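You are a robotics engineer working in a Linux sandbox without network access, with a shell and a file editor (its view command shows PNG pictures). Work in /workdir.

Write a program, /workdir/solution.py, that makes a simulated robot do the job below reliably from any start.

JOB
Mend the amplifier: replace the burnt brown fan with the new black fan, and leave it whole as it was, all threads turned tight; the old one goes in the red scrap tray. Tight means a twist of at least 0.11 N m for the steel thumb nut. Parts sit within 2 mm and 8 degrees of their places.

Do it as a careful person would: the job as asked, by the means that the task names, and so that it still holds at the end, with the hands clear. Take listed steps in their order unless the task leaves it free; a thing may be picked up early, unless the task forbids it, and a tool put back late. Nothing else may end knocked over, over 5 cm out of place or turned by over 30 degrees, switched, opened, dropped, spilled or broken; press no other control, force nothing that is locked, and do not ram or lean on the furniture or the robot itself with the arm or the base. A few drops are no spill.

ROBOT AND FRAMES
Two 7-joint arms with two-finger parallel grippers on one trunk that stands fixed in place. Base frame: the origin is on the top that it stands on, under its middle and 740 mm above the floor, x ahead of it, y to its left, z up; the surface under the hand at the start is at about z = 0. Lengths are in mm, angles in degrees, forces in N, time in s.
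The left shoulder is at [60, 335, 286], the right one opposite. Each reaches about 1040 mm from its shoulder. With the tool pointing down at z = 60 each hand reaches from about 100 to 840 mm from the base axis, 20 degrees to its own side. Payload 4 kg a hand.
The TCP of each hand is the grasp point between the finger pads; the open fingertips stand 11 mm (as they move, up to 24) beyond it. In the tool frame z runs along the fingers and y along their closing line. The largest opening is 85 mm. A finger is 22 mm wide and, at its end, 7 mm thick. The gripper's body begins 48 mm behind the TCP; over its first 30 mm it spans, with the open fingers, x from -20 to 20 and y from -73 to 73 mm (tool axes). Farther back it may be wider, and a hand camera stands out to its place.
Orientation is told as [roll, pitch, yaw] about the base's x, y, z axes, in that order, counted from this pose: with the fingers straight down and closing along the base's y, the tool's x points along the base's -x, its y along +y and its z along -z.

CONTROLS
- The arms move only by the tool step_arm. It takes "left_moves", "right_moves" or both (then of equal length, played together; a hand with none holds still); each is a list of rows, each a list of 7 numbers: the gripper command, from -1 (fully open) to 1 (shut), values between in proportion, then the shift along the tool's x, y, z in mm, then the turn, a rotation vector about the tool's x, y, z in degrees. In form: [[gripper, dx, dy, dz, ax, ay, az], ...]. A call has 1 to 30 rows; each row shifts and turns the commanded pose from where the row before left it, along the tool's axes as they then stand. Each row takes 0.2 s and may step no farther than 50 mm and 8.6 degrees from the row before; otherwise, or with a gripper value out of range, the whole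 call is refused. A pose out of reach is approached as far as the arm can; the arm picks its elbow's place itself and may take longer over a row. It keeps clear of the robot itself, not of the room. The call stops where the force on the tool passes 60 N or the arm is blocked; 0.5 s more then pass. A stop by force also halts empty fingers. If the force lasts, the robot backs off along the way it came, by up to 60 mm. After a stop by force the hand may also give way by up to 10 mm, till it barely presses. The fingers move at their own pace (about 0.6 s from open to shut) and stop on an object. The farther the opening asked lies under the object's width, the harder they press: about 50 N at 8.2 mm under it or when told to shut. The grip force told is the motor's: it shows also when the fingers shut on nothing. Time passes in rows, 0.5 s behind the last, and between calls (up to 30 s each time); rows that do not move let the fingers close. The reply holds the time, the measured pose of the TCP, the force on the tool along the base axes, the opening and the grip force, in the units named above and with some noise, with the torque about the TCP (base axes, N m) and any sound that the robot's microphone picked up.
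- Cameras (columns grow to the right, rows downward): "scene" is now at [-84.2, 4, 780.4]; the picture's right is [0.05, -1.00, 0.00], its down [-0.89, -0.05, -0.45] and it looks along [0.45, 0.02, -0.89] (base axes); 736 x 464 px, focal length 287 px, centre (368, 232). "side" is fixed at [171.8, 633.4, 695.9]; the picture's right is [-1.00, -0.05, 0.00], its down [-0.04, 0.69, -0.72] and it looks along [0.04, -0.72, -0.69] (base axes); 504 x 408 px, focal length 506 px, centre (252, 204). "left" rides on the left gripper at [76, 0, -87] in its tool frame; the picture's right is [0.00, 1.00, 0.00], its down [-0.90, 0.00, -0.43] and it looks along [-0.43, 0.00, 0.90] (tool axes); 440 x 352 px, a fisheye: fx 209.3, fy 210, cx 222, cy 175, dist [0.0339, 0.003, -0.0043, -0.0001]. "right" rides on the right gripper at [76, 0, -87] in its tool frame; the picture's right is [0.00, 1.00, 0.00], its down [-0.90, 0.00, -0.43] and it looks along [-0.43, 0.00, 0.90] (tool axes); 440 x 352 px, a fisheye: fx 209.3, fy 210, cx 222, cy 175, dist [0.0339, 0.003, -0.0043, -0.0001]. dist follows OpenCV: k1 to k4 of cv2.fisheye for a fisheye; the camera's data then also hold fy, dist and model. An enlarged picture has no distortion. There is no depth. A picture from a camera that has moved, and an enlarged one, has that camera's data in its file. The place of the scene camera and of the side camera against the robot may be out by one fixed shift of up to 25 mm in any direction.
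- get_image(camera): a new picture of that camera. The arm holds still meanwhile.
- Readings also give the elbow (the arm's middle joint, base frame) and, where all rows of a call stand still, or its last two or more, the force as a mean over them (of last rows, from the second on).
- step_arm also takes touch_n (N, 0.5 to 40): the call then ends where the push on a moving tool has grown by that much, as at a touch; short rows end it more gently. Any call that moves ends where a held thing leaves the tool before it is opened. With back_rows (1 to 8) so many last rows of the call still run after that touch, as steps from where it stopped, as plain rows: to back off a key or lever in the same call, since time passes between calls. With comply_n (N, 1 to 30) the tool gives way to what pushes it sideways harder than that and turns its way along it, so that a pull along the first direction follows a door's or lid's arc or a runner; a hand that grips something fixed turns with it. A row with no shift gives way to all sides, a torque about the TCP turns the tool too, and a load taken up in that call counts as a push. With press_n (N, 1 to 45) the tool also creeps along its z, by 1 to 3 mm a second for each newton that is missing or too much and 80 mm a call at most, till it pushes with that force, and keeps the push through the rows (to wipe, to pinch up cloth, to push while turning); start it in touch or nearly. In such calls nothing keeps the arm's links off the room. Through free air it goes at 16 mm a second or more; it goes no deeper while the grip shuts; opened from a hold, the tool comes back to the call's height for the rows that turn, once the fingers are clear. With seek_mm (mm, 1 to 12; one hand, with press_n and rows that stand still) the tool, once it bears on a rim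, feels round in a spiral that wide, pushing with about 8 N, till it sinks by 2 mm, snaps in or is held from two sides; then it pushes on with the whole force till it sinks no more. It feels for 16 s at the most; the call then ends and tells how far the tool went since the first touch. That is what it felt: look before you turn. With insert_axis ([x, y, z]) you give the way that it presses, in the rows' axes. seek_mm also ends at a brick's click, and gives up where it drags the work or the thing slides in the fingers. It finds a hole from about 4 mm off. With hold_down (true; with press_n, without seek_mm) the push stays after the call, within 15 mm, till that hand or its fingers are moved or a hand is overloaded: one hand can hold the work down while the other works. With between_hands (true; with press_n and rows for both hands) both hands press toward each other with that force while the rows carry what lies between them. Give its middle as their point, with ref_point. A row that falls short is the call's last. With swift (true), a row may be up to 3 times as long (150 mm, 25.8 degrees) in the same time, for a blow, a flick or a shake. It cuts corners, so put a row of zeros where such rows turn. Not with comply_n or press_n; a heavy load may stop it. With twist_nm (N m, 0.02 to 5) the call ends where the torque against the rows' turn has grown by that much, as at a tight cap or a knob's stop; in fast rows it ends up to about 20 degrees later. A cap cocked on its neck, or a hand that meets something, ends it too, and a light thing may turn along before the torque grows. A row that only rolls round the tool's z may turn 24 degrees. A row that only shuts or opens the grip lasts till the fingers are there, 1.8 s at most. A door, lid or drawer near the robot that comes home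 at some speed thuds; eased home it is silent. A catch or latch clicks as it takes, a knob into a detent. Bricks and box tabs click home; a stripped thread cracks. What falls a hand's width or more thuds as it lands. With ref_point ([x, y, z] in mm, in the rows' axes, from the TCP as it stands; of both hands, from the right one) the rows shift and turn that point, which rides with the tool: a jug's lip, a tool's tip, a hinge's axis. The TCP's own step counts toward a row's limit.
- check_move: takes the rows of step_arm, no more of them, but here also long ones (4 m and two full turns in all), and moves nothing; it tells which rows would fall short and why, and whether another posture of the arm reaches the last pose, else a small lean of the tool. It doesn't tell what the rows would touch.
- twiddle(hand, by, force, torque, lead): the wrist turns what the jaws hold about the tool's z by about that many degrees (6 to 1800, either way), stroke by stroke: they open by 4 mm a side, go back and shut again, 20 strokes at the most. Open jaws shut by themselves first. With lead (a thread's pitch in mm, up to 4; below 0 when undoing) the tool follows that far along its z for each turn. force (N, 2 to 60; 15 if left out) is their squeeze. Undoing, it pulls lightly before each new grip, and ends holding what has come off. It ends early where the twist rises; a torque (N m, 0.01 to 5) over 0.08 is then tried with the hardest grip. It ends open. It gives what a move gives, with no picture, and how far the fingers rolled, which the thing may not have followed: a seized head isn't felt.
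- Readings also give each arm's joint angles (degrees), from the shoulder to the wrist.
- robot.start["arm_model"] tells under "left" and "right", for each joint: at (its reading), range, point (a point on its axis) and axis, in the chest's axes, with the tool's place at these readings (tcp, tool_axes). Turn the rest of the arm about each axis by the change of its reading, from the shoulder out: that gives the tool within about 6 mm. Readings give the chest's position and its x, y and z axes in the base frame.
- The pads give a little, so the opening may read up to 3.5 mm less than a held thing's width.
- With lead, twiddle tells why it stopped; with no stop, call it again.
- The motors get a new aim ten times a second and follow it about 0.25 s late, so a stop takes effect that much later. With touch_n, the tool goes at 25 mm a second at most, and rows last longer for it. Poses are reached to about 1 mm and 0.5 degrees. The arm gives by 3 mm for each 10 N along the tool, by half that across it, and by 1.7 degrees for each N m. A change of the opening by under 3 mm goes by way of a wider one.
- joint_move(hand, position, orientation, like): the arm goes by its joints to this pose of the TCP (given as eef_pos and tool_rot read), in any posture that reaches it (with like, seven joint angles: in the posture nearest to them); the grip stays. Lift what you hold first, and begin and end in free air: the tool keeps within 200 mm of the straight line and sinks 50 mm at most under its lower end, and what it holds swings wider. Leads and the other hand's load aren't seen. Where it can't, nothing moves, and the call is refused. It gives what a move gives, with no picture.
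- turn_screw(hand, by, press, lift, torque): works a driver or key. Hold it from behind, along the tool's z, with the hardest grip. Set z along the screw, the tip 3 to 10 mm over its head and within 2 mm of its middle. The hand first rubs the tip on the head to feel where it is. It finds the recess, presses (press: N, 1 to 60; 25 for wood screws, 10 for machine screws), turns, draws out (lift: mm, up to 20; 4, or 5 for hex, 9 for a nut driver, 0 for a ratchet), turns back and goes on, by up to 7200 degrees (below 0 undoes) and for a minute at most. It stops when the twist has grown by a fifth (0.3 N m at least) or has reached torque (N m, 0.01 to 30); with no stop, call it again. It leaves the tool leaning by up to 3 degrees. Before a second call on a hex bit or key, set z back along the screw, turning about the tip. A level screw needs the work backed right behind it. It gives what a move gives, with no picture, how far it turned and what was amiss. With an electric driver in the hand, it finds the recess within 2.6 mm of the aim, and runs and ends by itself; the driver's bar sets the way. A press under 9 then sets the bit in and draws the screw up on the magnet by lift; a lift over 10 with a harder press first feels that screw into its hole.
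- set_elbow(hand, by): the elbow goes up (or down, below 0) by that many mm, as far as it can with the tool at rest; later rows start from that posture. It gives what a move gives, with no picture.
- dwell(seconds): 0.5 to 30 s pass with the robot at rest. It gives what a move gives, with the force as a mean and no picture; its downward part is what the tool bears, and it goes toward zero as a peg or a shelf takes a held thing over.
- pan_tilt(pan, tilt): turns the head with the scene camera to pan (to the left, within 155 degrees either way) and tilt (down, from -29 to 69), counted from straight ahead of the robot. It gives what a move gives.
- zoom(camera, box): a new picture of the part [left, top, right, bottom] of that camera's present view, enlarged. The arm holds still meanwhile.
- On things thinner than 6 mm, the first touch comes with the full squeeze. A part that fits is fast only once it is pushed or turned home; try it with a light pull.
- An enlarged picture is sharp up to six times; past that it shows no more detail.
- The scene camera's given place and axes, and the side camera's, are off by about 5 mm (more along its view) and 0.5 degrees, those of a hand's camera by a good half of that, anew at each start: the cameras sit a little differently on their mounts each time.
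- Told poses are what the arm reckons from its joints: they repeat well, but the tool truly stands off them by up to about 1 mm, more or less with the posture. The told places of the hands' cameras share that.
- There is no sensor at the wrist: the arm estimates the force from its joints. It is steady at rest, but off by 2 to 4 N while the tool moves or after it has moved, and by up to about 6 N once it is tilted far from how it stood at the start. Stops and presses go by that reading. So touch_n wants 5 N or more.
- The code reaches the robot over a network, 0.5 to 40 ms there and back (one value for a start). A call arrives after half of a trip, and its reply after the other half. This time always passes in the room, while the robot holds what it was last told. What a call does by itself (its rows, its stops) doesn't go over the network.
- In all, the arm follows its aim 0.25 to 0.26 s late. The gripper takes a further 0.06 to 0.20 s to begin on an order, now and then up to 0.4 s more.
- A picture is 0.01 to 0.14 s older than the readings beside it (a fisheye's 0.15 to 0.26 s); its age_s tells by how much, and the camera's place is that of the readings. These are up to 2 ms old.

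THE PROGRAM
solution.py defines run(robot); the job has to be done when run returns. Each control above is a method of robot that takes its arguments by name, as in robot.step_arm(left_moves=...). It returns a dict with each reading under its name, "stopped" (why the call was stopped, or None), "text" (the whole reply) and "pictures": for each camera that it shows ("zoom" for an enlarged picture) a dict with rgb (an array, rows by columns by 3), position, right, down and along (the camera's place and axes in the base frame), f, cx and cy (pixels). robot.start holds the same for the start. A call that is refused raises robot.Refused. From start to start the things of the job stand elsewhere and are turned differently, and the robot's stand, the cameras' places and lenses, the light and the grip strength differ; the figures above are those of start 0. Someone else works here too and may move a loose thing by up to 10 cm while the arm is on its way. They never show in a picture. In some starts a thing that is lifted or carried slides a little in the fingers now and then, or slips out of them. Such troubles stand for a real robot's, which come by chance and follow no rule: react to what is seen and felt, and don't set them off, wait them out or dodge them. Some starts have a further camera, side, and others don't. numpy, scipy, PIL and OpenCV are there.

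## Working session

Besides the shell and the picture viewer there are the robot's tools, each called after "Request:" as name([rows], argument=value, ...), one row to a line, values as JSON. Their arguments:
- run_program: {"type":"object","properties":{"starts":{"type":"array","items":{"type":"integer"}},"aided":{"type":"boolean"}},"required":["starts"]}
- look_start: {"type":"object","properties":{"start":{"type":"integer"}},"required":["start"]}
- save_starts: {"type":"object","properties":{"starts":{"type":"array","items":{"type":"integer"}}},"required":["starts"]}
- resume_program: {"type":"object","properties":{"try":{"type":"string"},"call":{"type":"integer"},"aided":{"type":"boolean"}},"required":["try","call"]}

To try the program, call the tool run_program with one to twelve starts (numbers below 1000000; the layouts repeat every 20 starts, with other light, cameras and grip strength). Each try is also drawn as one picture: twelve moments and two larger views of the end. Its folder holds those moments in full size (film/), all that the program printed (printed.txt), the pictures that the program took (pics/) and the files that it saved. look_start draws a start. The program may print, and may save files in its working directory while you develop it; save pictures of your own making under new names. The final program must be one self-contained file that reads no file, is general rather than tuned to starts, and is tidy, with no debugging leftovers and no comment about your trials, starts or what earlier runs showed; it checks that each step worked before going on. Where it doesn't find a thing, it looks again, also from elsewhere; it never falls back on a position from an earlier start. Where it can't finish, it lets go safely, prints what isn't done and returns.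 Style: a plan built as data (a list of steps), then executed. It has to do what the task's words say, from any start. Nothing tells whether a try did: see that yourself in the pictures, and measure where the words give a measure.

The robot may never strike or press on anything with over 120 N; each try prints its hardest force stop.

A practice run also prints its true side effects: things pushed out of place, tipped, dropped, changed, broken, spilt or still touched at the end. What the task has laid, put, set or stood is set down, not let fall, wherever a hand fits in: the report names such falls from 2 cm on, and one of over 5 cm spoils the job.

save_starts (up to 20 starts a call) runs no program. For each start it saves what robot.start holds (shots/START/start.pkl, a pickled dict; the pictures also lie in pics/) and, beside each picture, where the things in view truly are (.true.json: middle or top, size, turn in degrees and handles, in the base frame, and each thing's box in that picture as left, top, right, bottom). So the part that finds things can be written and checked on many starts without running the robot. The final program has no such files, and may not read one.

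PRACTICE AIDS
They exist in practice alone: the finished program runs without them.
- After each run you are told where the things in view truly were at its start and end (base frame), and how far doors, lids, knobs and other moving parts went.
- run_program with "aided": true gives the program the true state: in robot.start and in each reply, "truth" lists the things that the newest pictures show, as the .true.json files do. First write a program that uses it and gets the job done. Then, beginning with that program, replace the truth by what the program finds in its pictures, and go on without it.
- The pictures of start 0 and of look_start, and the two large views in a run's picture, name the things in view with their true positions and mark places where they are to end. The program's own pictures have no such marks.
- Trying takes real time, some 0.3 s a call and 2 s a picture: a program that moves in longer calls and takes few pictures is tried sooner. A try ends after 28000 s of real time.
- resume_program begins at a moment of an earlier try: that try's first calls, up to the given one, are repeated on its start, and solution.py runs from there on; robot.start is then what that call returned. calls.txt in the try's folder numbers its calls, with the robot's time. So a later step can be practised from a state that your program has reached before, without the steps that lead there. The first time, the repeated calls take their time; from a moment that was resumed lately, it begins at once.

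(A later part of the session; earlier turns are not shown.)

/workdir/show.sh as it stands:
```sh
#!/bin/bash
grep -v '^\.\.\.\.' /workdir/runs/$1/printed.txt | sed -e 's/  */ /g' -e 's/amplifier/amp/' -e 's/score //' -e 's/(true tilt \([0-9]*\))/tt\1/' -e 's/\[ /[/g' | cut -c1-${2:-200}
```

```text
............................................................................................................................................................................................................................................................................................................................................................................................................................................................................................................................................................................................................................................................................................................................................................................................................................................................................................................................................................................................................................................................................................................................................................................................................................................................................................................................................................................................................................................................................................................................................................

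start 7: the program ran to its end; ended at 489 s after 246 calls; force stops 0; side effects: none; picture: runs/016_start7/film.png
truly, at the start (base frame, mm): new black fan middle [397.0, 193.0, 17.0], turned -87.0 degrees; grey fan guard middle [329.0, -30.0, 69.0], turned -90.0 degrees; steel thumb nut middle [309.0, -10.0, 82.0], turned -90.0 degrees; steel thumb nut middle [349.0, -50.0, 82.0], turned -90.0 degrees; burnt brown fan middle [329.0, -30.0, 55.0], turned -90.0 degrees; red scrap tray top [494.0, 13.0, 9.0], turned -3.0 degrees; amplifier heat sink middle [329.0, -30.0, 43.0], turned -90.0 degrees; red scrap tray middle [495.0, 13.0, 16.0], turned -3.0 degrees; beige work board middle [364.0, 12.0, 6.0], turned -83.0 degrees; folded teal t-shirt middle [330.0, -503.0, 29.0], turned -179.0 degrees
truly, at the end (base frame, mm): new black fan middle [338.0, -33.0, 55.0], turned -88.0 degrees; grey fan guard middle [338.0, -33.0, 69.0], turned -88.0 degrees; steel thumb nut middle [326.0, -138.0, 16.0], turned 85.0 degrees; steel thumb nut middle [358.0, -52.0, 84.0], turned -8.0 degrees; burnt brown fan middle [497.0, 13.0, 19.0], turned -92.0 degrees; red scrap tray top [495.0, 13.0, 9.0], turned -2.0 degrees; red scrap tray middle [496.0, 13.0, 16.0], turned -2.0 degrees; amplifier heat sink middle [338.0, -33.0, 43.0], turned -87.0 degrees; beige work board middle [364.0, 13.0, 6.0], turned -83.0 degrees; teal t-shirt middle [328.0, 468.0, 44.0], its own corners (two of the hem, then the upper outer ends) [[235.0, 460.0, 3.0], [339.0, 486.0, 2.0], [248.0, 342.0, 12.0], [260.0, 527.0, 1.0]], the middle of its top edge [438.0, 436.0, 4.0], 12% lying open; red trackball ball middle [570.0, 323.0, 24.0], turned -4.0 degrees; small white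 dish middle [570.0, 323.0, 10.0], turned -4.0 degrees
0.0 | strokes: 4
Trying to screw the first nut tight: the first nut doesn't get tight.
== screw the first nut tight  #241 484s
  #244 488s step_arm: right hand out of reach, approached as far as the arm can: row 3 (row 3: joint 7 at its end (1 is at the shoulder); short by 16.0 mm and 1.0 degrees)
Trying to screw the first nut tight: the right hand didn't get where it should.
== screw the first nut tight  #244 488s
  #245 488s step_arm: right hand out of reach, approached as far as the arm can: row 1 (row 1: joint 6, 7 at its end (1 is at the shoulder); short by 15.0 mm and 1.0 degrees)
Trying to screw the first nut tight: the right hand didn't get where it should.
Not done: screw the first nut tight; screw the second nut tight; look the work over.
  #246 489s step_arm: right hand out of reach, approached as far as the arm can: row 2 (row 2: joint 6, 7 at its end (1 is at the shoulder); short by 10.0 mm and 0.0 degrees)
Getting clear: the right hand didn't get where it should.
cpu 24
..................................................................................................................................................................................................................................................................................................................................................................................................................................................................................................................................................................................................................................................................................................................................................................................................................................................................................................................................................................................................................................................................................................................................................................................................................................................................................................................................................................................................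..........................................................................................................................................................

start 8: the program ran to its end; ended at 736 s after 329 calls; force stops 0; side effects: none; picture: runs/016_start8/film.png
truly, at the start (base frame, mm): new black fan middle [234.0, 146.0, 17.0], turned -69.0 degrees; grey fan guard middle [329.0, 70.0, 69.0], turned -90.0 degrees; steel thumb nut middle [309.0, 90.0, 82.0], turned -90.0 degrees; steel thumb nut middle [349.0, 50.0, 82.0], turned -90.0 degrees; burnt brown fan middle [329.0, 70.0, 55.0], turned -90.0 degrees; red scrap tray top [319.0, -145.0, 14.0], turned -90.0 degrees; red trackball ball middle [612.0, 415.0, 24.0], turned -15.0 degrees; small white dish middle [612.0, 415.0, 10.0], turned -15.0 degrees; red scrap tray middle [319.0, -145.0, 21.0], turned -90.0 degrees; teal t-shirt middle [329.0, 568.0, 44.0], its own corners (two of the hem, then the upper outer ends) [[235.0, 560.0, 3.0], [339.0, 586.0, 2.0], [248.0, 442.0, 12.0], [260.0, 627.0, 1.0]], the middle of its top edge [438.0, 536.0, 4.0], 12% lying open; amplifier heat sink middle [329.0, 70.0, 43.0], turned -90.0 degrees; beige work board middle [323.0, 98.0, 6.0], turned -101.0 degrees; folded teal t-shirt middle [330.0, -403.0, 29.0], turned -179.0 degrees
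truly, at the end (base frame, mm): new black fan middle [332.0, 69.0, 55.0], turned -96.0 degrees; grey fan guard middle [331.0, 69.0, 69.0], turned -96.0 degrees; steel thumb nut middle [313.0, 91.0, 82.0], turned -4.0 degrees; steel thumb nut middle [349.0, 47.0, 82.0], turned 159.0 degrees; burnt brown fan middle [320.0, -142.0, 23.0], turned 180.0 degrees; red scrap tray top [320.0, -144.0, 14.0], turned -90.0 degrees; amplifier heat sink middle [331.0, 69.0, 43.0], turned -96.0 degrees; beige work board middle [324.0, 98.0, 6.0], turned -101.0 degrees; teal t-shirt middle [329.0, 568.0, 44.0], its own corners (two of the hem, then the upper outer ends) [[235.0, 560.0, 3.0], [339.0, 586.0, 2.0], [248.0, 442.0, 12.0], [260.0, 627.0, 1.0]], the middle of its top edge [438.0, 536.0, 4.0], 12% lying open; red scrap tray middle [320.0, -143.0, 21.0], turned -90.0 degrees; red trackball ball middle [612.0, 415.0, 24.0], turned -15.0 degrees; small white dish middle [612.0, 415.0, 10.0], turned -15.0 degrees
 ERR [ 0.29  0.77 -0.12] yaw 13.8 (true tilt 0)
     settle 1: [-1.21 -0.11  0.31] [ 0.1  -0.1  -0.12] -> [-0.12 -0.29 -0.09] [ 0.1  -0.1  -0.12] j [26.2, 51.5, -59.1, 92.2, 47.9, 64.8, 91.9]
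  #298 604s second nut short -0.61
  #311 669s step_arm: stopped in row 2 (right hand): the torque grew by the amount asked; the commanded pose is now the measured one
  #315 706s twiddle: fingers rolled: 500.0 | strokes: 4
  #316 723s twiddle: fingers rolled: 115.0 | strokes: 3 | stopped: the twist at the wrist rose to the torque asked for
  #320 725s amplifier score 1.00 at [331.77  70.01  44.33] yaw -5.3 tilt 0.9 ERR [ 0.76  1.04 -0.66] yaw 0.7 (true tilt 0)
  #325 732s second nut proud 0.57
== look the work over  #325 732s
  #327 733s amplifier score 1.00 at [331.95  69.79  44.85] yaw -5.4 tilt 0.8 ERR [ 0.97  0.81 -0.15] yaw 0.6 (true tilt 0)
  #328 733s guard score 0.95 at [331.77  69.9   72.79] yaw -5.4 tilt 0.1 ERR [ 0.77  0.91 -0.21] yaw 0.6 (true tilt 0)
The amplifier is mended.
cpu 26
............................................................................................................................................................................................................................................................................................................................................................................................................................................................................................................................................................................................................................................................................................................................................................................................................................................................................................................................................................................................................................................................................................................................................................................................................................................................................................................................................................................................................................................................................................................................................................

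start 9: the program ran to its end; ended at 699 s after 328 calls; force stops 0; side effects: none; picture: runs/016_start9/film.png
truly, at the start (base frame, mm): new black fan middle [222.0, 6.0, 16.0], turned -169.0 degrees; grey fan guard middle [329.0, -80.0, 69.0], turned -90.0 degrees; steel thumb nut middle [309.0, -60.0, 82.0], turned -90.0 degrees; steel thumb nut middle [349.0, -100.0, 82.0], turned -90.0 degrees; burnt brown fan middle [329.0, -80.0, 55.0], turned -90.0 degrees; red scrap tray top [319.0, -295.0, 15.0], turned -90.0 degrees; red scrap tray middle [319.0, -295.0, 22.0], turned -90.0 degrees; folded teal t-shirt middle [330.0, -553.0, 29.0], turned -179.0 degrees; folded teal t-shirt middle [334.0, -559.0, 9.0], turned 179.0 degrees; grey t-shirt middle [614.0, -548.0, 54.0], its own corners (two of the hem, then the upper outer ends) [[697.0, -587.0, 2.0], [673.0, -569.0, 2.0], [703.0, -500.0, 26.0], [692.0, -507.0, 1.0]], the middle of its top edge [584.0, -538.0, 88.0], 10% lying open; beige work board middle [336.0, -18.0, 6.0], turned -90.0 degrees; amplifier heat sink middle [329.0, -80.0, 43.0], turned -90.0 degrees; red trackball ball middle [532.0, 277.0, 24.0], turned -14.0 degrees; small white dish middle [532.0, 277.0, 10.0], turned -14.0 degrees
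truly, at the end (base frame, mm): new black fan middle [323.0, -75.0, 55.0], turned 174.0 degrees; grey fan guard middle [323.0, -75.0, 69.0], turned -96.0 degrees; steel thumb nut middle [305.0, -53.0, 83.0], turned -109.0 degrees; steel thumb nut middle [340.0, -97.0, 82.0], turned 132.0 degrees; burnt brown fan middle [318.0, -294.0, 25.0], turned 180.0 degrees; red scrap tray top [320.0, -294.0, 15.0], turned -90.0 degrees; amplifier heat sink middle [323.0, -75.0, 43.0], turned -96.0 degrees; beige work board middle [337.0, -17.0, 6.0], turned -89.0 degrees; red scrap tray middle [320.0, -294.0, 22.0], turned -90.0 degrees; teal t-shirt middle [329.0, 418.0, 44.0], its own corners (two of the hem, then the upper outer ends) [[235.0, 410.0, 3.0], [339.0, 436.0, 2.0], [248.0, 292.0, 12.0], [260.0, 477.0, 1.0]], the middle of its top edge [438.0, 386.0, 4.0], 12% lying open; red trackball ball middle [532.0, 277.0, 24.0], turned -14.0 degrees; small white dish middle [532.0, 277.0, 10.0], turned -14.0 degrees
3] yaw -3.0 tilt 0.0 ERR [-38.42 -26.89 -65.87] yaw -45.0 (true tilt 0)
  #308 677s second nut score 0.42 at [302.19 -40.42  38.86] yaw -3.0 tilt 0.0 ERR [ -2.81  12.58 -53.14] yaw 16.0 (true tilt 0)
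  #310 678s second nut score 0.46 at [ 298.9  -122.48   31.9 ] yaw -3.0 tilt 0.0 ERR [-41.1  -25.48 -59.1 ] yaw -45.0 (true tilt 0)
  #312 679s second nut score 0.49 at [ 345.93 -128.26   24.71] yaw -3.0 tilt 0.0 ERR [  5.93 -31.26 -66.29] yaw -45.0 (true tilt 0)
  #314 680s second nut score 0.56 at [ 343.72 -128.03   31.68] yaw -3.0 tilt 0.0 ERR [  3.72 -31.03 -59.32] yaw -45.0 (true tilt 0)
Trying to screw the second nut tight: the right hand met something on its way down.
== screw the second nut tight  #319 688s
  #321 689s second nut score 0.57 at [ 342.97 -126.46   38.24] yaw -3.0 tilt 0.0 ERR [  2.97 -29.45 -52.76] yaw -45.0 (true tilt 0)
Trying to screw the second nut tight: the right hand didn't get where it should.
Not done: screw the second nut tight; look the work over.
cpu 27
............................................................................................................................................................................................................................................................................................................................................................................................................................................................................................................................................................................................................................................................................................................................................................................................................................................................................................................................................................................................................................................................................................................................................................................................................................................................................................................................................................................................................................................................................................................................................................

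start 10: the program ran to its end; ended at 456 s after 284 calls; force stops 0; side effects: none; picture: runs/016_start10/film.png
truly, at the start (base frame, mm): new black fan middle [390.0, 209.0, 20.0], turned 136.0 degrees; grey fan guard middle [329.0, -80.0, 69.0], turned -90.0 degrees; steel thumb nut middle [309.0, -60.0, 82.0], turned -90.0 degrees; steel thumb nut middle [349.0, -100.0, 82.0], turned -90.0 degrees; burnt brown fan middle [329.0, -80.0, 55.0], turned -90.0 degrees; red scrap tray top [319.0, -294.0, 14.0], turned -90.0 degrees; red scrap tray middle [319.0, -294.0, 21.0], turned -90.0 degrees; amplifier heat sink middle [329.0, -80.0, 43.0], turned -90.0 degrees; beige work board middle [374.0, -48.0, 6.0], turned -93.0 degrees; grey t-shirt middle [614.0, -548.0, 54.0], its own corners (two of the hem, then the upper outer ends) [[697.0, -587.0, 2.0], [673.0, -569.0, 2.0], [703.0, -500.0, 26.0], [692.0, -507.0, 1.0]], the middle of its top edge [584.0, -538.0, 88.0], 10% lying open; folded teal t-shirt middle [330.0, -553.0, 29.0], turned -179.0 degrees; folded teal t-shirt middle [334.0, -559.0, 9.0], turned 179.0 degrees; red trackball ball middle [566.0, 279.0, 24.0], turned -16.0 degrees
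truly, at the end (base frame, mm): new black fan middle [329.0, -82.0, 55.0], turned 91.0 degrees; grey fan guard middle [329.0, -82.0, 69.0], turned -89.0 degrees; steel thumb nut middle [221.0, -69.0, 9.0], turned 78.0 degrees; steel thumb nut middle [332.0, 23.0, 16.0], turned -123.0 degrees; burnt brown fan middle [319.0, -295.0, 24.0], turned 179.0 degrees; red scrap tray top [319.0, -294.0, 14.0], turned -90.0 degrees; amplifier heat sink middle [329.0, -82.0, 43.0], turned -89.0 degrees; beige work board middle [374.0, -48.0, 6.0], turned -93.0 degrees; teal t-shirt middle [329.0, 418.0, 44.0], its own corners (two of the hem, then the upper outer ends) [[235.0, 410.0, 3.0], [339.0, 436.0, 2.0], [248.0, 292.0, 12.0], [260.0, 477.0, 1.0]], the middle of its top edge [438.0, 386.0, 4.0], 12% lying open; red scrap tray middle [319.0, -294.0, 21.0], turned -90.0 degrees; red trackball ball middle [566.0, 279.0, 24.0], turned -16.0 degrees; small white dish middle [566.0, 279.0, 10.0], turned -16.0 degrees
2] j [-7.4, 46.8, -72.7, 115.6, 53.4, 60.4, 76.9]
  #266 437s first nut short 3.69
Trying to screw the first nut tight: the first nut didn't find its stud.
== screw the first nut tight  #267 438s
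  #269 439s amplifier score 1.00 at [328.63 -83.22  45.39] yaw 0.8 tilt 0.3 ERR [-0.36 -1.22  0.39] yaw -0.2 (true tilt 0)
  #270 439s first nut HELD score 0.92 at [358.02 -88.07 113.4 ] yaw 139.5 tilt 2.2 inhand [ -0.18  -1.63 -16.5 ] [-0.11  2.23] ERR [-1.33 -1.02  1.4 ] yaw -8.5 (true tilt 0)
     settle 0: [0.13 0.34 0.36] [0.   0.   0.35] -> [0.13 0.34 0.36] [0.   0.   0.35] j [-7.0, 46.7, -72.1, 115.3, 52.8, 60.3, 77.0]
  #273 443s first nut short 2.14
Trying to screw the first nut tight: the first nut didn't find its stud.
Not done: screw the first nut tight; screw the second nut tight; look the work over.
  #275 444s first nut HELD score 0.87 at [ 349.7  -103.2   112.35] yaw 138.5 tilt 4.1 inhand [  0.01  -1.5  -17.15] [0.75 4.09] ERR [-0.91 -0.97  1.37] yaw -8.5 (true tilt 6)
cpu 27
............................................................................................................................................................................................................................................................................................................................................................................................................................................................................................................................................................................................................................................................................................................................................................................................................................................................................................................................................................................................................................................................................................................................................................................................................................................................................................................................................................................................................................................................................................................................................................

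start 11: the program ran to its end; ended at 680 s after 335 calls; force stops 0; side effects: none; picture: runs/016_start11/film.png
truly, at the start (base frame, mm): new black fan middle [202.0, 158.0, 16.0], turned 163.0 degrees; grey fan guard middle [329.0, 120.0, 69.0], turned -90.0 degrees; steel thumb nut middle [309.0, 140.0, 82.0], turned -90.0 degrees; steel thumb nut middle [349.0, 100.0, 82.0], turned -90.0 degrees; burnt brown fan middle [329.0, 120.0, 55.0], turned -90.0 degrees; red scrap tray top [319.0, -95.0, 11.0], turned -90.0 degrees; red scrap tray middle [319.0, -95.0, 18.0], turned -90.0 degrees; amplifier heat sink middle [329.0, 120.0, 43.0], turned -90.0 degrees; beige work board middle [319.0, 120.0, 6.0], turned -90.0 degrees; red trackball ball middle [576.0, 495.0, 24.0], turned -17.0 degrees
truly, at the end (base frame, mm): new black fan middle [326.0, 118.0, 55.0], turned 178.0 degrees; grey fan guard middle [326.0, 118.0, 69.0], turned -92.0 degrees; steel thumb nut middle [307.0, 138.0, 82.0], turned 134.0 degrees; steel thumb nut middle [345.0, 96.0, 82.0], turned -171.0 degrees; burnt brown fan middle [320.0, -95.0, 21.0], turned -180.0 degrees; red scrap tray top [319.0, -95.0, 11.0], turned -90.0 degrees; amplifier heat sink middle [326.0, 117.0, 43.0], turned -93.0 degrees; beige work board middle [319.0, 120.0, 6.0], turned -90.0 degrees; red scrap tray middle [319.0, -95.0, 18.0], turned -90.0 degrees; teal t-shirt middle [328.0, 618.0, 44.0], its own corners (two of the hem, then the upper outer ends) [[235.0, 610.0, 3.0], [339.0, 636.0, 2.0], [248.0, 492.0, 12.0], [260.0, 677.0, 1.0]], the middle of its top edge [438.0, 586.0, 4.0], 12% lying open; red trackball ball middle [576.0, 495.0, 24.0], turned -17.0 degrees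; small white dish middle [576.0, 495.0, 10.0], turned -17.0 degrees
yaw 0.1 tilt 0.7 ERR [-0.06 -0.44 -0.16] yaw 0.1 (true tilt 0)
  #298 561s second nut HELD score 1.00 at [360.57 120.01 118.44] yaw 81.8 tilt 0.6 inhand [ -1.04  -0.89 -10.76] [0.36 0.41] ERR [ 1.5  -0.93 -1.56] yaw 16.8 (true tilt 1)
     settle 1: [-0.85  0.51  0.17] [-0.   -0.1   0.12] -> [ 0.39  0.13 -0.23] [-0.1   0.2  -0.28] j [29.2, 61.8, -70.9, 83.5, 59.1, 76.5, 88.7]
  #302 568s second nut short -0.67
  #321 665s twiddle: fingers rolled: 121.0 | strokes: 3 | stopped: the twist at the wrist rose to the torque asked for
  #325 668s amplifier score 1.00 at [326.77 116.49  45.34] yaw -2.7 tilt 1.0 ERR [ 0.75 -0.54  0.34] yaw 0.3 (true tilt 0)
  #331 677s second nut proud -0.24
== look the work over  #331 677s
  #333 678s amplifier score 1.00 at [326.07 116.14  45.21] yaw -2.7 tilt 0.2 ERR [ 0.08 -0.86  0.21] yaw 0.3 (true tilt 0)
  #334 678s guard score 0.97 at [326.01 117.11  72.98] yaw -2.1 tilt 0.2 ERR [ 0.01 -0.88 -0.02] yaw -0.1 (true tilt 0)
The amplifier is mended.
cpu 27
....................................................................................................................................................................................................................................................................................................................................................................................................................................................................................................................................................................................................................................................................................................................................................................................................................................................................................................................................................................................................................................................................................................................................................................................................................................................................................................................................................................................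........................................................................................................................................................................

start 12: the program ran to its end; ended at 675 s after 315 calls; force stops 0; side effects: none; picture: runs/016_start12/film.png
truly, at the start (base frame, mm): new black fan middle [401.0, 194.0, 17.0], turned 103.0 degrees; grey fan guard middle [329.0, 20.0, 69.0], turned -90.0 degrees; steel thumb nut middle [309.0, 40.0, 82.0], turned -90.0 degrees; steel thumb nut middle [349.0, 0.0, 82.0], turned -90.0 degrees; burnt brown fan middle [329.0, 20.0, 55.0], turned -90.0 degrees; red scrap tray top [319.0, -195.0, 14.0], turned -90.0 degrees; red scrap tray middle [319.0, -194.0, 21.0], turned -90.0 degrees; amplifier heat sink middle [329.0, 20.0, 43.0], turned -90.0 degrees; red trackball ball middle [541.0, 350.0, 24.0], turned 24.0 degrees; beige work board middle [351.0, 72.0, 6.0], turned -87.0 degrees; small white dish middle [541.0, 350.0, 10.0], turned 24.0 degrees; folded teal t-shirt middle [330.0, -453.0, 29.0], turned -179.0 degrees; folded teal t-shirt middle [334.0, -459.0, 9.0], turned 179.0 degrees; grey t-shirt middle [614.0, -448.0, 54.0], its own corners (two of the hem, then the upper outer ends) [[697.0, -487.0, 2.0], [673.0, -469.0, 2.0], [703.0, -400.0, 26.0], [692.0, -407.0, 1.0]], the middle of its top edge [584.0, -438.0, 88.0], 10% lying open; teal t-shirt middle [328.0, 518.0, 44.0], its own corners (two of the hem, then the upper outer ends) [[235.0, 510.0, 3.0], [339.0, 536.0, 2.0], [248.0, 392.0, 12.0], [260.0, 577.0, 1.0]], the middle of its top edge [438.0, 486.0, 4.0], 12% lying open
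truly, at the end (base frame, mm): new black fan middle [332.0, 20.0, 55.0], turned 80.0 degrees; grey fan guard middle [332.0, 20.0, 69.0], turned -100.0 degrees; steel thumb nut middle [316.0, 43.0, 82.0], turned -49.0 degrees; steel thumb nut middle [348.0, -3.0, 82.0], turned 137.0 degrees; burnt brown fan middle [319.0, -193.0, 24.0], turned -180.0 degrees; red scrap tray top [320.0, -193.0, 14.0], turned -90.0 degrees; amplifier heat sink middle [332.0, 20.0, 43.0], turned -100.0 degrees; beige work board middle [352.0, 72.0, 6.0], turned -87.0 degrees; red scrap tray middle [320.0, -193.0, 21.0], turned -90.0 degrees; teal t-shirt middle [328.0, 518.0, 44.0], its own corners (two of the hem, then the upper outer ends) [[235.0, 510.0, 3.0], [339.0, 536.0, 2.0], [248.0, 392.0, 12.0], [260.0, 577.0, 1.0]], the middle of its top edge [438.0, 486.0, 4.0], 12% lying open; red trackball ball middle [541.0, 350.0, 24.0], turned 24.0 degrees; small white dish middle [541.0, 350.0, 10.0], turned 24.0 degrees
.8 tilt 0.9 ERR [-0.96 -0.71  0.24] yaw -0.8 (true tilt 0)
  #278 559s second nut HELD score 0.96 at [365.97  19.47 119.68] yaw -105.5 tilt 0.5 inhand [  0.32   0.21 -10.02] [0.64 0.49] ERR [-0.05 -0.46 -1.31] yaw 16.5 (true tilt 1)
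     settle 1: [ 0.14 -0.61  0.83] [-0.1   0.    0.23] -> [0.   0.1  0.43] [ 0.2  -0.2  -0.17] j [14.9, 61.1, -78.7, 99.8, 62.3, 75.6, 77.7]
  #282 565s second nut short -1.33
  #301 660s twiddle: fingers rolled: 119.0 | strokes: 3 | stopped: the twist at the wrist rose to the torque asked for
  #305 663s amplifier score 0.99 at [331.08  19.02  44.53] yaw -10.1 tilt 1.1 ERR [-0.93 -1.02 -0.47] yaw -0.1 (true tilt 0)
  #311 671s second nut proud -0.23
== look the work over  #311 671s
  #313 672s amplifier score 1.00 at [330.82  19.34  44.56] yaw -10.1 tilt 1.1 ERR [-1.17 -0.69 -0.44] yaw -0.1 (true tilt 0)
  #314 672s guard score 0.96 at [330.77  19.61  72.5 ] yaw -10.3 tilt 0.3 ERR [-1.25 -0.39 -0.5 ] yaw -0.3 (true tilt 0)
The amplifier is mended.
cpu 26
............................................................................................................................................................................................................................................................................................................................................................................................................................................................................................................................................................................................................................................................................................................................................................................................................................................................................................................................................................................................................................................................................................................................................................................................................................................................................................................................................................................................................................................................................................................................................................

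start 13: the program ran to its end; ended at 566 s after 287 calls; force stops 0; side effects: none; picture: runs/016_start13/film.png
truly, at the start (base frame, mm): new black fan middle [234.0, 124.0, 17.0], turned -156.0 degrees; grey fan guard middle [329.0, 20.0, 69.0], turned -90.0 degrees; steel thumb nut middle [309.0, 40.0, 82.0], turned -90.0 degrees; steel thumb nut middle [349.0, 0.0, 82.0], turned -90.0 degrees; burnt brown fan middle [329.0, 20.0, 55.0], turned -90.0 degrees; red scrap tray top [319.0, -194.0, 14.0], turned -90.0 degrees; amplifier heat sink middle [329.0, 20.0, 43.0], turned -90.0 degrees; beige work board middle [316.0, 60.0, 6.0], turned -83.0 degrees; red scrap tray middle [319.0, -194.0, 21.0], turned -90.0 degrees; red trackball ball middle [588.0, 369.0, 24.0], turned 12.0 degrees; small white dish middle [588.0, 369.0, 10.0], turned 12.0 degrees; folded teal t-shirt middle [330.0, -453.0, 29.0], turned -179.0 degrees; folded teal t-shirt middle [334.0, -459.0, 9.0], turned 179.0 degrees
truly, at the end (base frame, mm): new black fan middle [338.0, 21.0, 55.0], turned 178.0 degrees; grey fan guard middle [338.0, 21.0, 69.0], turned -92.0 degrees; steel thumb nut middle [257.0, -58.0, 16.0], turned 84.0 degrees; steel thumb nut middle [357.0, 0.0, 83.0], turned 53.0 degrees; burnt brown fan middle [320.0, -193.0, 24.0], turned -180.0 degrees; red scrap tray top [319.0, -194.0, 14.0], turned -90.0 degrees; amplifier heat sink middle [337.0, 21.0, 43.0], turned -92.0 degrees; beige work board middle [316.0, 60.0, 6.0], turned -83.0 degrees; red scrap tray middle [319.0, -193.0, 21.0], turned -90.0 degrees; folded teal t-shirt middle [330.0, -453.0, 29.0], turned -179.0 degrees; folded teal t-shirt middle [334.0, -459.0, 9.0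], turned 179.0 degrees; grey t-shirt middle [614.0, -448.0, 54.0], its own corners (two of the hem, then the upper outer ends) [[697.0, -487.0, 2.0], [673.0, -469.0, 2.0], [703.0, -400.0, 26.0], [692.0, -407.0, 1.0]], the middle of its top edge [584.0, -438.0, 88.0], 10% lying open
 yaw -1.5 tilt 0.0 ERR [  -0.06 -170.65    6.35] yaw 4.5 (true tilt 0)
  #265 538s first nut score 0.46 at [ 362.53 -153.07   10.57] yaw -1.5 tilt 0.0 ERR [105.53 -95.07 -14.43] yaw 4.5 (true tilt 0)
  #267 539s first nut score 0.54 at [348.5  -39.22  31.37] yaw -1.5 tilt 0.0 ERR [  0.5  -33.22 -60.63] yaw 12.5 (true tilt 0)
Trying to screw the first nut tight: the left hand met something on its way down.
== screw the first nut tight  #272 546s
  #274 548s first nut score 0.49 at [350.34 -36.71  38.38] yaw -1.5 tilt 0.0 ERR [ -0.66 -33.71 -53.62] yaw 11.5 (true tilt 0)
Trying to screw the first nut tight: the left hand met something on its way down.
== screw the first nut tight  #279 555s
  #281 557s first nut score 0.60 at [342.95 -33.71  31.32] yaw -1.5 tilt 0.0 ERR [-12.05 -32.71 -60.68] yaw 23.5 (true tilt 0)
Trying to screw the first nut tight: the left hand met something on its way down.
Not done: screw the first nut tight; screw the second nut tight; look the work over.
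cpu 30
............................................................................................................................................................................................................................................................................................................................................................................................................................................................................................................................................................................................................................................................................................................................................................................................................................................................................................................................................................................................................................................................................................................................................................................................................................................................................................................................................................................................................................................................................................................................................................
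```

```bash
cd /workdir; for s in 0 1 3 4 5 7 8 9 10 11 12 13; do echo "--- $s"; ./show.sh 016_start$s 150 | grep -E "Trying|short|twiddle|proud|stopped|mended|Not done" | grep -v "out of reach" | sed -e 's/the twist at the wrist rose to the torque asked for/ROSE/; s/; the commanded pose is now the measured one//; s/Trying to //; s/fingers rolled://' | uniq | head -16; done
```

```text
--- 0
fit the new fan: the right hand didn't get where it should.
Not done: fit the new fan; put the guard back; screw the first nut tight; screw the second nut tight; look the work over.
--- 1
lay the old fan in the scrap tray: the amp is no longer where it was.
 #170 337s new fan short -0.46
 #193 362s guard short -0.05
screw the first nut tight: the first nut had shifted in the fingers.
 #237 414s first nut short -0.48
 #256 522s twiddle:  338.0 | strokes: 4 | stopped: ROSE
 #266 533s first nut proud -0.53
 #283 556s second nut short -1.42
 #286 569s step_arm: stopped in row 4 (right hand): the torque grew by the amount asked
 #290 606s twiddle:  500.0 | strokes: 4
 #291 641s twiddle:  500.0 | strokes: 4
screw the second nut tight: the second nut doesn't get tight.
screw the second nut tight: the right hand didn't get where it should.
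Not done: screw the second nut tight; look the work over.
--- 3
 #166 338s new fan short -0.72
 #187 362s guard short 0.2
screw the first nut tight: the first nut is no longer where it was.
 #223 403s first nut short 0.08
 #230 434s step_arm: stopped in row 2 (right hand): the torque grew by the amount asked
 #234 472s twiddle:  500.0 | strokes: 4
 #235 507s twiddle:  500.0 | strokes: 4
screw the first nut tight: the first nut doesn't get tight.
screw the first nut tight: the right hand didn't get where it should.
Not done: screw the first nut tight; screw the second nut tight; look the work over.
--- 4
 #168 335s new fan short -1.24
 #191 362s guard short -0.61
 #215 386s first nut short 2.24
screw the first nut tight: the first nut didn't find its stud.
 #223 394s first nut short 4.04
screw the first nut tight: the first nut didn't find its stud.
 #232 402s first nut short 4.24
screw the first nut tight: the first nut didn't find its stud.
 #239 409s first nut short 4.27
screw the first nut tight: the first nut didn't find its stud.
 #248 418s first nut short 1.88
screw the first nut tight: the first nut didn't find its stud.
 #257 427s first nut short 0.66
 #276 524s twiddle:  119.0 | strokes: 3 | stopped: ROSE
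 #286 536s first nut proud -0.27
screw the second nut tight: the second nut is no longer where it was.
--- 5
 #168 341s new fan short -0.84
 #195 370s guard short 0.45
 #216 391s first nut short 6.65
screw the first nut tight: the first nut didn't find its stud.
 #225 400s first nut short -0.08
 #226 403s step_arm: stopped in row 13 (right hand): the held thing left the tool
 #228 409s step_arm: stopped in row 11 (right hand): the held thing left the tool
screw the first nut tight: the nut isn't between the fingers.
screw the first nut tight: the first nut wasn't found.
screw the first nut tight: the right hand met something on its way down.
Not done: screw the first nut tight; screw the second nut tight; look the work over.
--- 7
 #161 320s new fan short -0.96
 #182 344s guard short -0.74
 #205 369s first nut short -1.61
screw the first nut tight: the first nut didn't find its stud.
 #214 378s first nut short -1.64
screw the first nut tight: the first nut didn't find its stud.
 #222 387s first nut short -2.25
screw the first nut tight: the first nut didn't find its stud.
 #231 396s first nut short -1.21
 #234 409s step_arm: stopped in row 3 (right hand): the torque grew by the amount asked
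 #238 447s twiddle:  500.0 | strokes: 4
 #239 481s twiddle:  500.0 | strokes: 4
screw the first nut tight: the first nut doesn't get tight.
screw the first nut tight: the right hand didn't get where it should.
Not done: screw the first nut tight; screw the second nut tight; look the work over.
--- 8
 #166 335s new fan short 0.19
 #191 363s guard short -0.07
 #216 391s first nut short -1.68
screw the first nut tight: the first nut didn't find its stud.
 #223 399s first nut short -1.07
 #232 448s step_arm: stopped in row 18 (right hand): the torque grew by the amount asked
 #236 487s twiddle:  500.0 | strokes: 4
 #237 528s twiddle:  391.0 | strokes: 5 | stopped: ROSE
 #246 539s first nut proud -0.62
screw the second nut tight: the second nut is no longer where it was.
screw the second nut tight: the second nut had shifted in the fingers.
 #298 604s second nut short -0.61
 #311 669s step_arm: stopped in row 2 (right hand): the torque grew by the amount asked
 #315 706s twiddle:  500.0 | strokes: 4
 #316 723s twiddle:  115.0 | strokes: 3 | stopped: ROSE
 #325 732s second nut proud 0.57
--- 9
 #168 331s new fan short -0.97
 #191 358s guard short -0.6
 #217 385s first nut short -0.81
 #228 436s step_arm: stopped in row 6 (right hand): the torque grew by the amount asked
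 #232 473s twiddle:  500.0 | strokes: 4
 #233 512s twiddle:  362.0 | strokes: 5 | stopped: ROSE
 #242 522s first nut proud -0.15
 #263 548s second nut short -1.6
screw the second nut tight: the second nut didn't find its stud.
 #270 556s second nut short -1.77
screw the second nut tight: the second nut didn't find its stud.
 #279 566s second nut short -1.46
 #282 584s step_arm: stopped in row 19 (right hand): the torque grew by the amount asked
 #286 624s twiddle:  500.0 | strokes: 4
 #287 659s twiddle:  500.0 | strokes: 4
screw the second nut tight: the second nut doesn't get tight.
--- 10
undo the first nut: the first nut slipped out of the fingers.
 #160 318s step_arm: heard: thud | stopped in row 9 (right hand): the held thing left the tool
fit the new fan: the new fan slipped out of the fingers.
 #180 345s new fan short -0.16
 #201 368s guard short 4.96
put the guard back: the guard stopped 5 mm over its seat.
 #208 378s guard short -0.14
screw the first nut tight: the fingers closed to 0 mm instead of 18.
 #243 417s first nut short 5.39
screw the first nut tight: the first nut didn't find its stud.
 #250 423s first nut short 4.55
screw the first nut tight: the first nut didn't find its stud.
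 #259 431s first nut short 4.13
screw the first nut tight: the first nut didn't find its stud.
 #266 437s first nut short 3.69
screw the first nut tight: the first nut didn't find its stud.
--- 11
 #166 341s new fan short -0.57
 #188 366s guard short -0.19
screw the first nut tight: the first nut is no longer where it was.
 #228 411s first nut short 5.26
screw the first nut tight: the first nut didn't find its stud.
 #235 417s first nut short 4.39
screw the first nut tight: the first nut didn't find its stud.
 #244 427s first nut short -0.81
 #263 522s twiddle:  124.0 | strokes: 3 | stopped: ROSE
 #273 534s first nut proud -0.47
 #294 558s second nut short -1.76
screw the second nut tight: the second nut didn't find its stud.
 #302 568s second nut short -0.67
 #321 665s twiddle:  121.0 | strokes: 3 | stopped: ROSE
 #331 677s second nut proud -0.24
The amp is mended.
--- 12
 #163 332s new fan short -1.77
 #184 357s guard short -0.01
screw the first nut tight: the first nut is no longer where it was.
 #215 391s first nut short 1.96
screw the first nut tight: the first nut didn't find its stud.
 #222 398s first nut short 0.02
 #235 461s step_arm: stopped in row 3 (right hand): the torque grew by the amount asked
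 #239 499s twiddle:  500.0 | strokes: 4
 #240 515s twiddle:  123.0 | strokes: 3 | stopped: ROSE
 #249 525s first nut proud -0.53
 #267 548s second nut short -1.59
screw the second nut tight: the second nut didn't find its stud.
 #274 556s second nut short -1.51
screw the second nut tight: the second nut didn't find its stud.
 #282 565s second nut short -1.33
 #301 660s twiddle:  119.0 | strokes: 3 | stopped: ROSE
--- 13
 #163 326s new fan short -0.5
 #185 352s guard short 0.43
 #207 376s first nut short -1.2
 #212 398s step_arm: stopped in row 6 (right hand): the torque grew by the amount asked
 #216 435s twiddle:  500.0 | strokes: 4
 #217 470s twiddle:  500.0 | strokes: 4
screw the first nut tight: the first nut doesn't get tight.
screw the first nut tight: the right hand didn't get where it should.
screw the first nut tight: the left hand met something on its way down.
Not done: screw the first nut tight; screw the second nut tight; look the work over.
```

```bash
cd /workdir; ./show.sh 016_start10 190 | grep -v settle | sed -n '7,200p' | cut -c1-175
```

```text
== undo the first nut #22 38s
 #24 40s amp 1.00 at [329.05 -80.6 45.19] yaw 0.0 tilt 0.5 ERR [0.04 -0.59 0.19] yaw 0.0 tt0
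 #27 43s amp 0.95 at [329.16 -80.77 45.07] yaw 0.0 tilt 0.3 ERR [0.15 -0.76 0.07] yaw 0.0 tt0
 #48 125s amp 1.00 at [328.47 -82.54 44.88] yaw -0.5 tilt 0.3 ERR [-0.52 -0.54 -0.12] yaw -0.5 tt0
 #50 127s first nut HELD 0.95 at [347.98 -101.27 119.69] yaw -11.3 tilt 0.6 inhand [-0.97 -1.1 -10.61] [-0.11 0.26] ERR [0.89 -1.27 -1.31] yaw -5.3 tt0
Trying to undo the first nut: the first nut slipped out of the fingers.
== undo the first nut #56 136s
 #59 138s first nut 0.75 at [332.98 28.67 34.21] yaw -11.2 tilt 0.0 ERR [-2.02 -0.33 9.21] yaw -8.2 tt0
== undo the second nut #59 138s
 #62 144s amp 0.99 at [328.71 -83.19 45.38] yaw -0.4 tilt 0.2 ERR [-0.3 -1.19 0.38] yaw -0.4 tt0
 #65 146s amp 1.00 at [328.84 -82.36 44.36] yaw -0.4 tilt 0.8 ERR [-0.18 -0.36 -0.64] yaw -0.4 tt0
 #86 230s amp 1.00 at [327.82 -83.34 45.11] yaw 0.9 tilt 0.4 ERR [-1.17 -1.33 0.11] yaw -0.1 tt0
 #88 231s second nut HELD 0.87 at [309.74 -64.59 119.71] yaw -2.9 tilt 1.0 inhand [0.67 -1.07 -10.19] [0. 0.55] ERR [-0.41 -0.59 -0.29] yaw 7.1 tt1
 #98 244s second nut 0.68 at [219.21 -69.74 24.92] yaw -3.0 tilt 0.0 ERR [-1.79 -0.74 6.92] yaw 9.0 tt0
== lift off the guard #98 244s
 #100 245s amp 1.00 at [328.19 -83.53 44.84] yaw 0.9 tilt 0.5 ERR [-0.79 -1.53 -0.16] yaw -0.1 tt0
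 #104 250s amp 1.00 at [328.32 -82.45 44.43] yaw 0.9 tilt 0.6 ERR [-0.66 -0.45 -0.57] yaw -0.1 tt0
 #110 257s amp 1.00 at [328.17 -82.92 44.77] yaw 0.9 tilt 0.3 ERR [-0.82 -0.91 -0.23] yaw -0.1 tt0
 #112 258s guard HELD 0.96 at [327.17 -83.27 114.44] yaw 0.8 tilt 0.3 inhand [-0.32 -0.55 -14.96] [0.44 -0.37] ERR [-0.82 -0.28 -0.56] yaw -0.2 tt0
 #122 269s guard 1.00 at [430.74 -25.16 15.01] yaw 1.2 tilt 0.2 ERR [-0.27 -0.18 0.01] yaw 0.2 tt0
== lay the old fan in the scrap tray #122 269s
 #124 272s scrap tray 1.00 at [318.88 -294.36 30.28] yaw -0.1 tilt 3.4 ERR [-0.17 -1.01 -1.7 ] yaw -0.1 tt3
 #126 274s amp 1.00 at [328.58 -83.43 45.55] yaw 0.8 tilt 0.4 ERR [-0.41 -1.42 0.55] yaw -0.2 tt0
 #129 277s amp 1.00 at [328.32 -82.67 45.08] yaw 0.8 tilt 0.5 ERR [-0.66 -0.67 0.08] yaw -0.2 tt0
 #135 285s amp 0.99 at [328.07 -83.35 45.05] yaw 0.7 tilt 0.2 ERR [-0.93 -1.36 0.05] yaw -0.3 tt0
 #138 289s scrap tray 1.00 at [319.19 -294.02 29.94] yaw -0.2 tilt 2.6 ERR [0.07 -0.5 -2.05] yaw -0.2 tt3
 #139 289s old fan HELD 0.91 at [318.71 -293.77 119.72] yaw -33.1 tilt 0.5 inhand [-0.9 -0.48 -9.38] [0.26 -0.55] ERR [-0.3 -0.86 -0.28] yaw -0.1 tt0
 #149 302s old fan 0.98 at [319. -295.27 33.5 ] yaw -90.8 tilt 2.9 ERR [-0.05 -0.78 -0.48] yaw 0.2 tt3
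== fit the new fan #149 302s
 #151 305s new fan 0.96 at [389.73 207.36 30.05] yaw -44.6 tilt 4.5 ERR [-0.26 0.15 0.08] yaw -0.6 tt5
 #155 310s new fan 0.92 at [389.91 207.17 29.85] yaw -44.5 tilt 4.3 ERR [-0.1 -0.07 -0.12] yaw -0.5 tt5
 #160 318s step_arm: heard: thud | stopped in row 9 (right hand): the held thing left the tool; the commanded pose is now the measured one
Trying to fit the new fan: the new fan slipped out of the fingers.
== fit the new fan #160 318s
 #164 321s new fan 0.99 at [358.37 127.64 27.74] yaw -56.1 tilt 0.2 ERR [-0.65 -0.34 0.74] yaw -0.1 tt0
 #168 326s new fan 0.94 at [358.1 127.61 26.29] yaw -56.0 tilt 0.3 ERR [-0.95 -0.42 -0.71] yaw -0.0 tt0
 #174 335s amp 1.00 at [328.72 -82.45 44.88] yaw 0.8 tilt 0.2 ERR [-0.28 -0.44 -0.12] yaw -0.2 tt0
 #175 335s new fan HELD 0.82 at [278.62 -84.97 118.92] yaw -83.5 tilt 0.3 inhand [0.15 0.49 -9.58] [0.21 -0.38] ERR [-0.43 -0.98 -1.08] yaw -0.5 tt0
 #180 345s new fan short -0.16
 #184 348s amp 0.98 at [328.55 -83.07 44.84] yaw 1.3 tilt 0.5 ERR [-0.47 -1.08 -0.16] yaw 0.3 tt0
 #185 348s new fan 0.93 at [328.5 -82.22 65.21] yaw -89.6 tilt 0.6 ERR [-0.56 -0.13 0.21] yaw -0.6 tt0
== put the guard back #185 348s
 #187 350s guard 1.00 at [430.15 -25.23 14.43] yaw 1.2 tilt 0.2 ERR [-0.86 -0.22 -0.57] yaw 0.2 tt0
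 #191 355s guard 0.99 at [431.02 -24.86 15.07] yaw 1.2 tilt 0.2 ERR [0. 0.15 0.07] yaw 0.2 tt0
 #197 363s amp 1.00 at [328.21 -83.13 44.69] yaw 0.8 tilt 0.2 ERR [-0.8 -1.12 -0.31] yaw -0.2 tt0
 #198 363s guard HELD 0.85 at [279.43 -84.23 114.94] yaw 7.1 tilt 0.2 inhand [-1.35 0.75 -13.86] [0.05 -0.16] ERR [-0.58 -0.22 -0.06] yaw 0.1 tt0
 #201 368s guard short 4.96
Trying to put the guard back: the guard stopped 5 mm over its seat.
== put the guard back #202 370s
 #204 371s amp 1.00 at [328.21 -82.83 44.65] yaw 0.8 tilt 0.3 ERR [-0.8 -0.83 -0.35] yaw -0.2 tt0
 #205 371s guard HELD 0.83 at [279.84 -84.36 111.45] yaw 5.9 tilt 1.7 inhand [-1.58 0.43 -18.55] [-0.06 -1.83] ERR [-0.28 -0.36 -0.55] yaw -0.1 tt1
 #208 378s guard short -0.14
 #212 381s amp 1.00 at [328.17 -82.82 44.83] yaw 0.9 tilt 0.2 ERR [-0.84 -0.83 -0.17] yaw -0.1 tt0
 #213 381s guard 0.95 at [327.83 -82.56 72.58] yaw 0.8 tilt 0.4 ERR [-0.2 -0.55 -0.42] yaw -0.2 tt0
== screw the first nut tight #213 381s
 #215 383s first nut 0.59 at [338.73 29.41 41.1 ] yaw -11.2 tilt 0.0 ERR [3.73 0.41 16.1 ] yaw -8.2 tt0
 #219 387s first nut 0.80 at [339.25 30. 32.85] yaw -11.2 tilt 0.0 ERR [4.25 1. 7.85] yaw -8.2 tt0
Trying to screw the first nut tight: the fingers closed to 0 mm instead of 18.
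== screw the first nut tight #225 396s
 #227 397s first nut 0.81 at [336.08 29.41 33.02] yaw -11.2 tilt 0.0 ERR [1.08 0.41 8.02] yaw -8.2 tt0
 #231 401s first nut 0.91 at [335.47 29.17 26.31] yaw -11.2 tilt 0.0 ERR [0.47 0.17 1.31] yaw -8.2 tt0
 #239 412s amp 1.00 at [328.3 -83.25 44.65] yaw 0.8 tilt 0.2 ERR [-0.69 -1.25 -0.35] yaw -0.2 tt0
 #240 412s first nut HELD 0.87 at [355.71 -87.53 114.71] yaw 139.3 tilt 1.4 inhand [-1.09 -1.3 -15.29] [0.11 1.46] ERR [-2.51 -0.51 2.71] yaw -7.7 tt0
 #243 417s first nut short 5.39
Trying to screw the first nut tight: the first nut didn't find its stud.
== screw the first nut tight #244 418s
 #246 419s amp 1.00 at [328.13 -83. 45.11] yaw 0.9 tilt 0.4 ERR [-0.85 -1.01 0.11] yaw -0.1 tt0
 #247 419s first nut HELD 0.87 at [357.18 -88.63 113.62] yaw 139.7 tilt 2.0 inhand [-0.66 -1.7 -15.68] [0.1 2.08] ERR [-2.12 -0.54 2.62] yaw -8.3 tt0
 #250 423s first nut short 4.55
Trying to screw the first nut tight: the first nut didn't find its stud.
== screw the first nut tight #251 424s
 #253 425s amp 1.00 at [329.43 -82.88 45.33] yaw 0.8 tilt 0.7 ERR [0.45 -0.88 0.33] yaw -0.2 tt0
 #254 425s first nut HELD 0.87 at [357.27 -87.64 113.32] yaw 139.3 tilt 2.2 inhand [-0.55 -1.73 -16.08] [0.04 2.25] ERR [-2.05 -0.54 2.32] yaw -7.7 tt0
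 #259 431s first nut short 4.13
Trying to screw the first nut tight: the first nut didn't find its stud.
== screw the first nut tight #260 432s
 #262 433s amp 1.00 at [328.68 -82.98 45.25] yaw 0.8 tilt 0.4 ERR [-0.31 -0.98 0.25] yaw -0.2 tt0
 #263 433s first nut HELD 0.89 at [358.6 -88. 113.4] yaw 138.9 tilt 2.2 inhand [-0.22 -1.59 -16.2 ] [-0.04 2.28] ERR [-1.73 -0.92 1.41] yaw -8.1 tt0
 #266 437s first nut short 3.69
Trying to screw the first nut tight: the first nut didn't find its stud.
== screw the first nut tight #267 438s
 #269 439s amp 1.00 at [328.63 -83.22 45.39] yaw 0.8 tilt 0.3 ERR [-0.36 -1.22 0.39] yaw -0.2 tt0
 #270 439s first nut HELD 0.92 at [358.02 -88.07 113.4 ] yaw 139.5 tilt 2.2 inhand [-0.18 -1.63 -16.5 ] [-0.11 2.23] ERR [-1.33 -1.02 1.4 ] yaw -8.5 tt0
 #273 443s first nut short 2.14
Trying to screw the first nut tight: the first nut didn't find its stud.
Not done: screw the first nut tight; screw the second nut tight; look the work over.
 #275 444s first nut HELD 0.87 at [349.7 -103.2 112.35] yaw 138.5 tilt 4.1 inhand [0.01 -1.5 -17.15] [0.75 4.09] ERR [-0.91 -0.97 1.37] yaw -8.5 tt6
cpu 27
```

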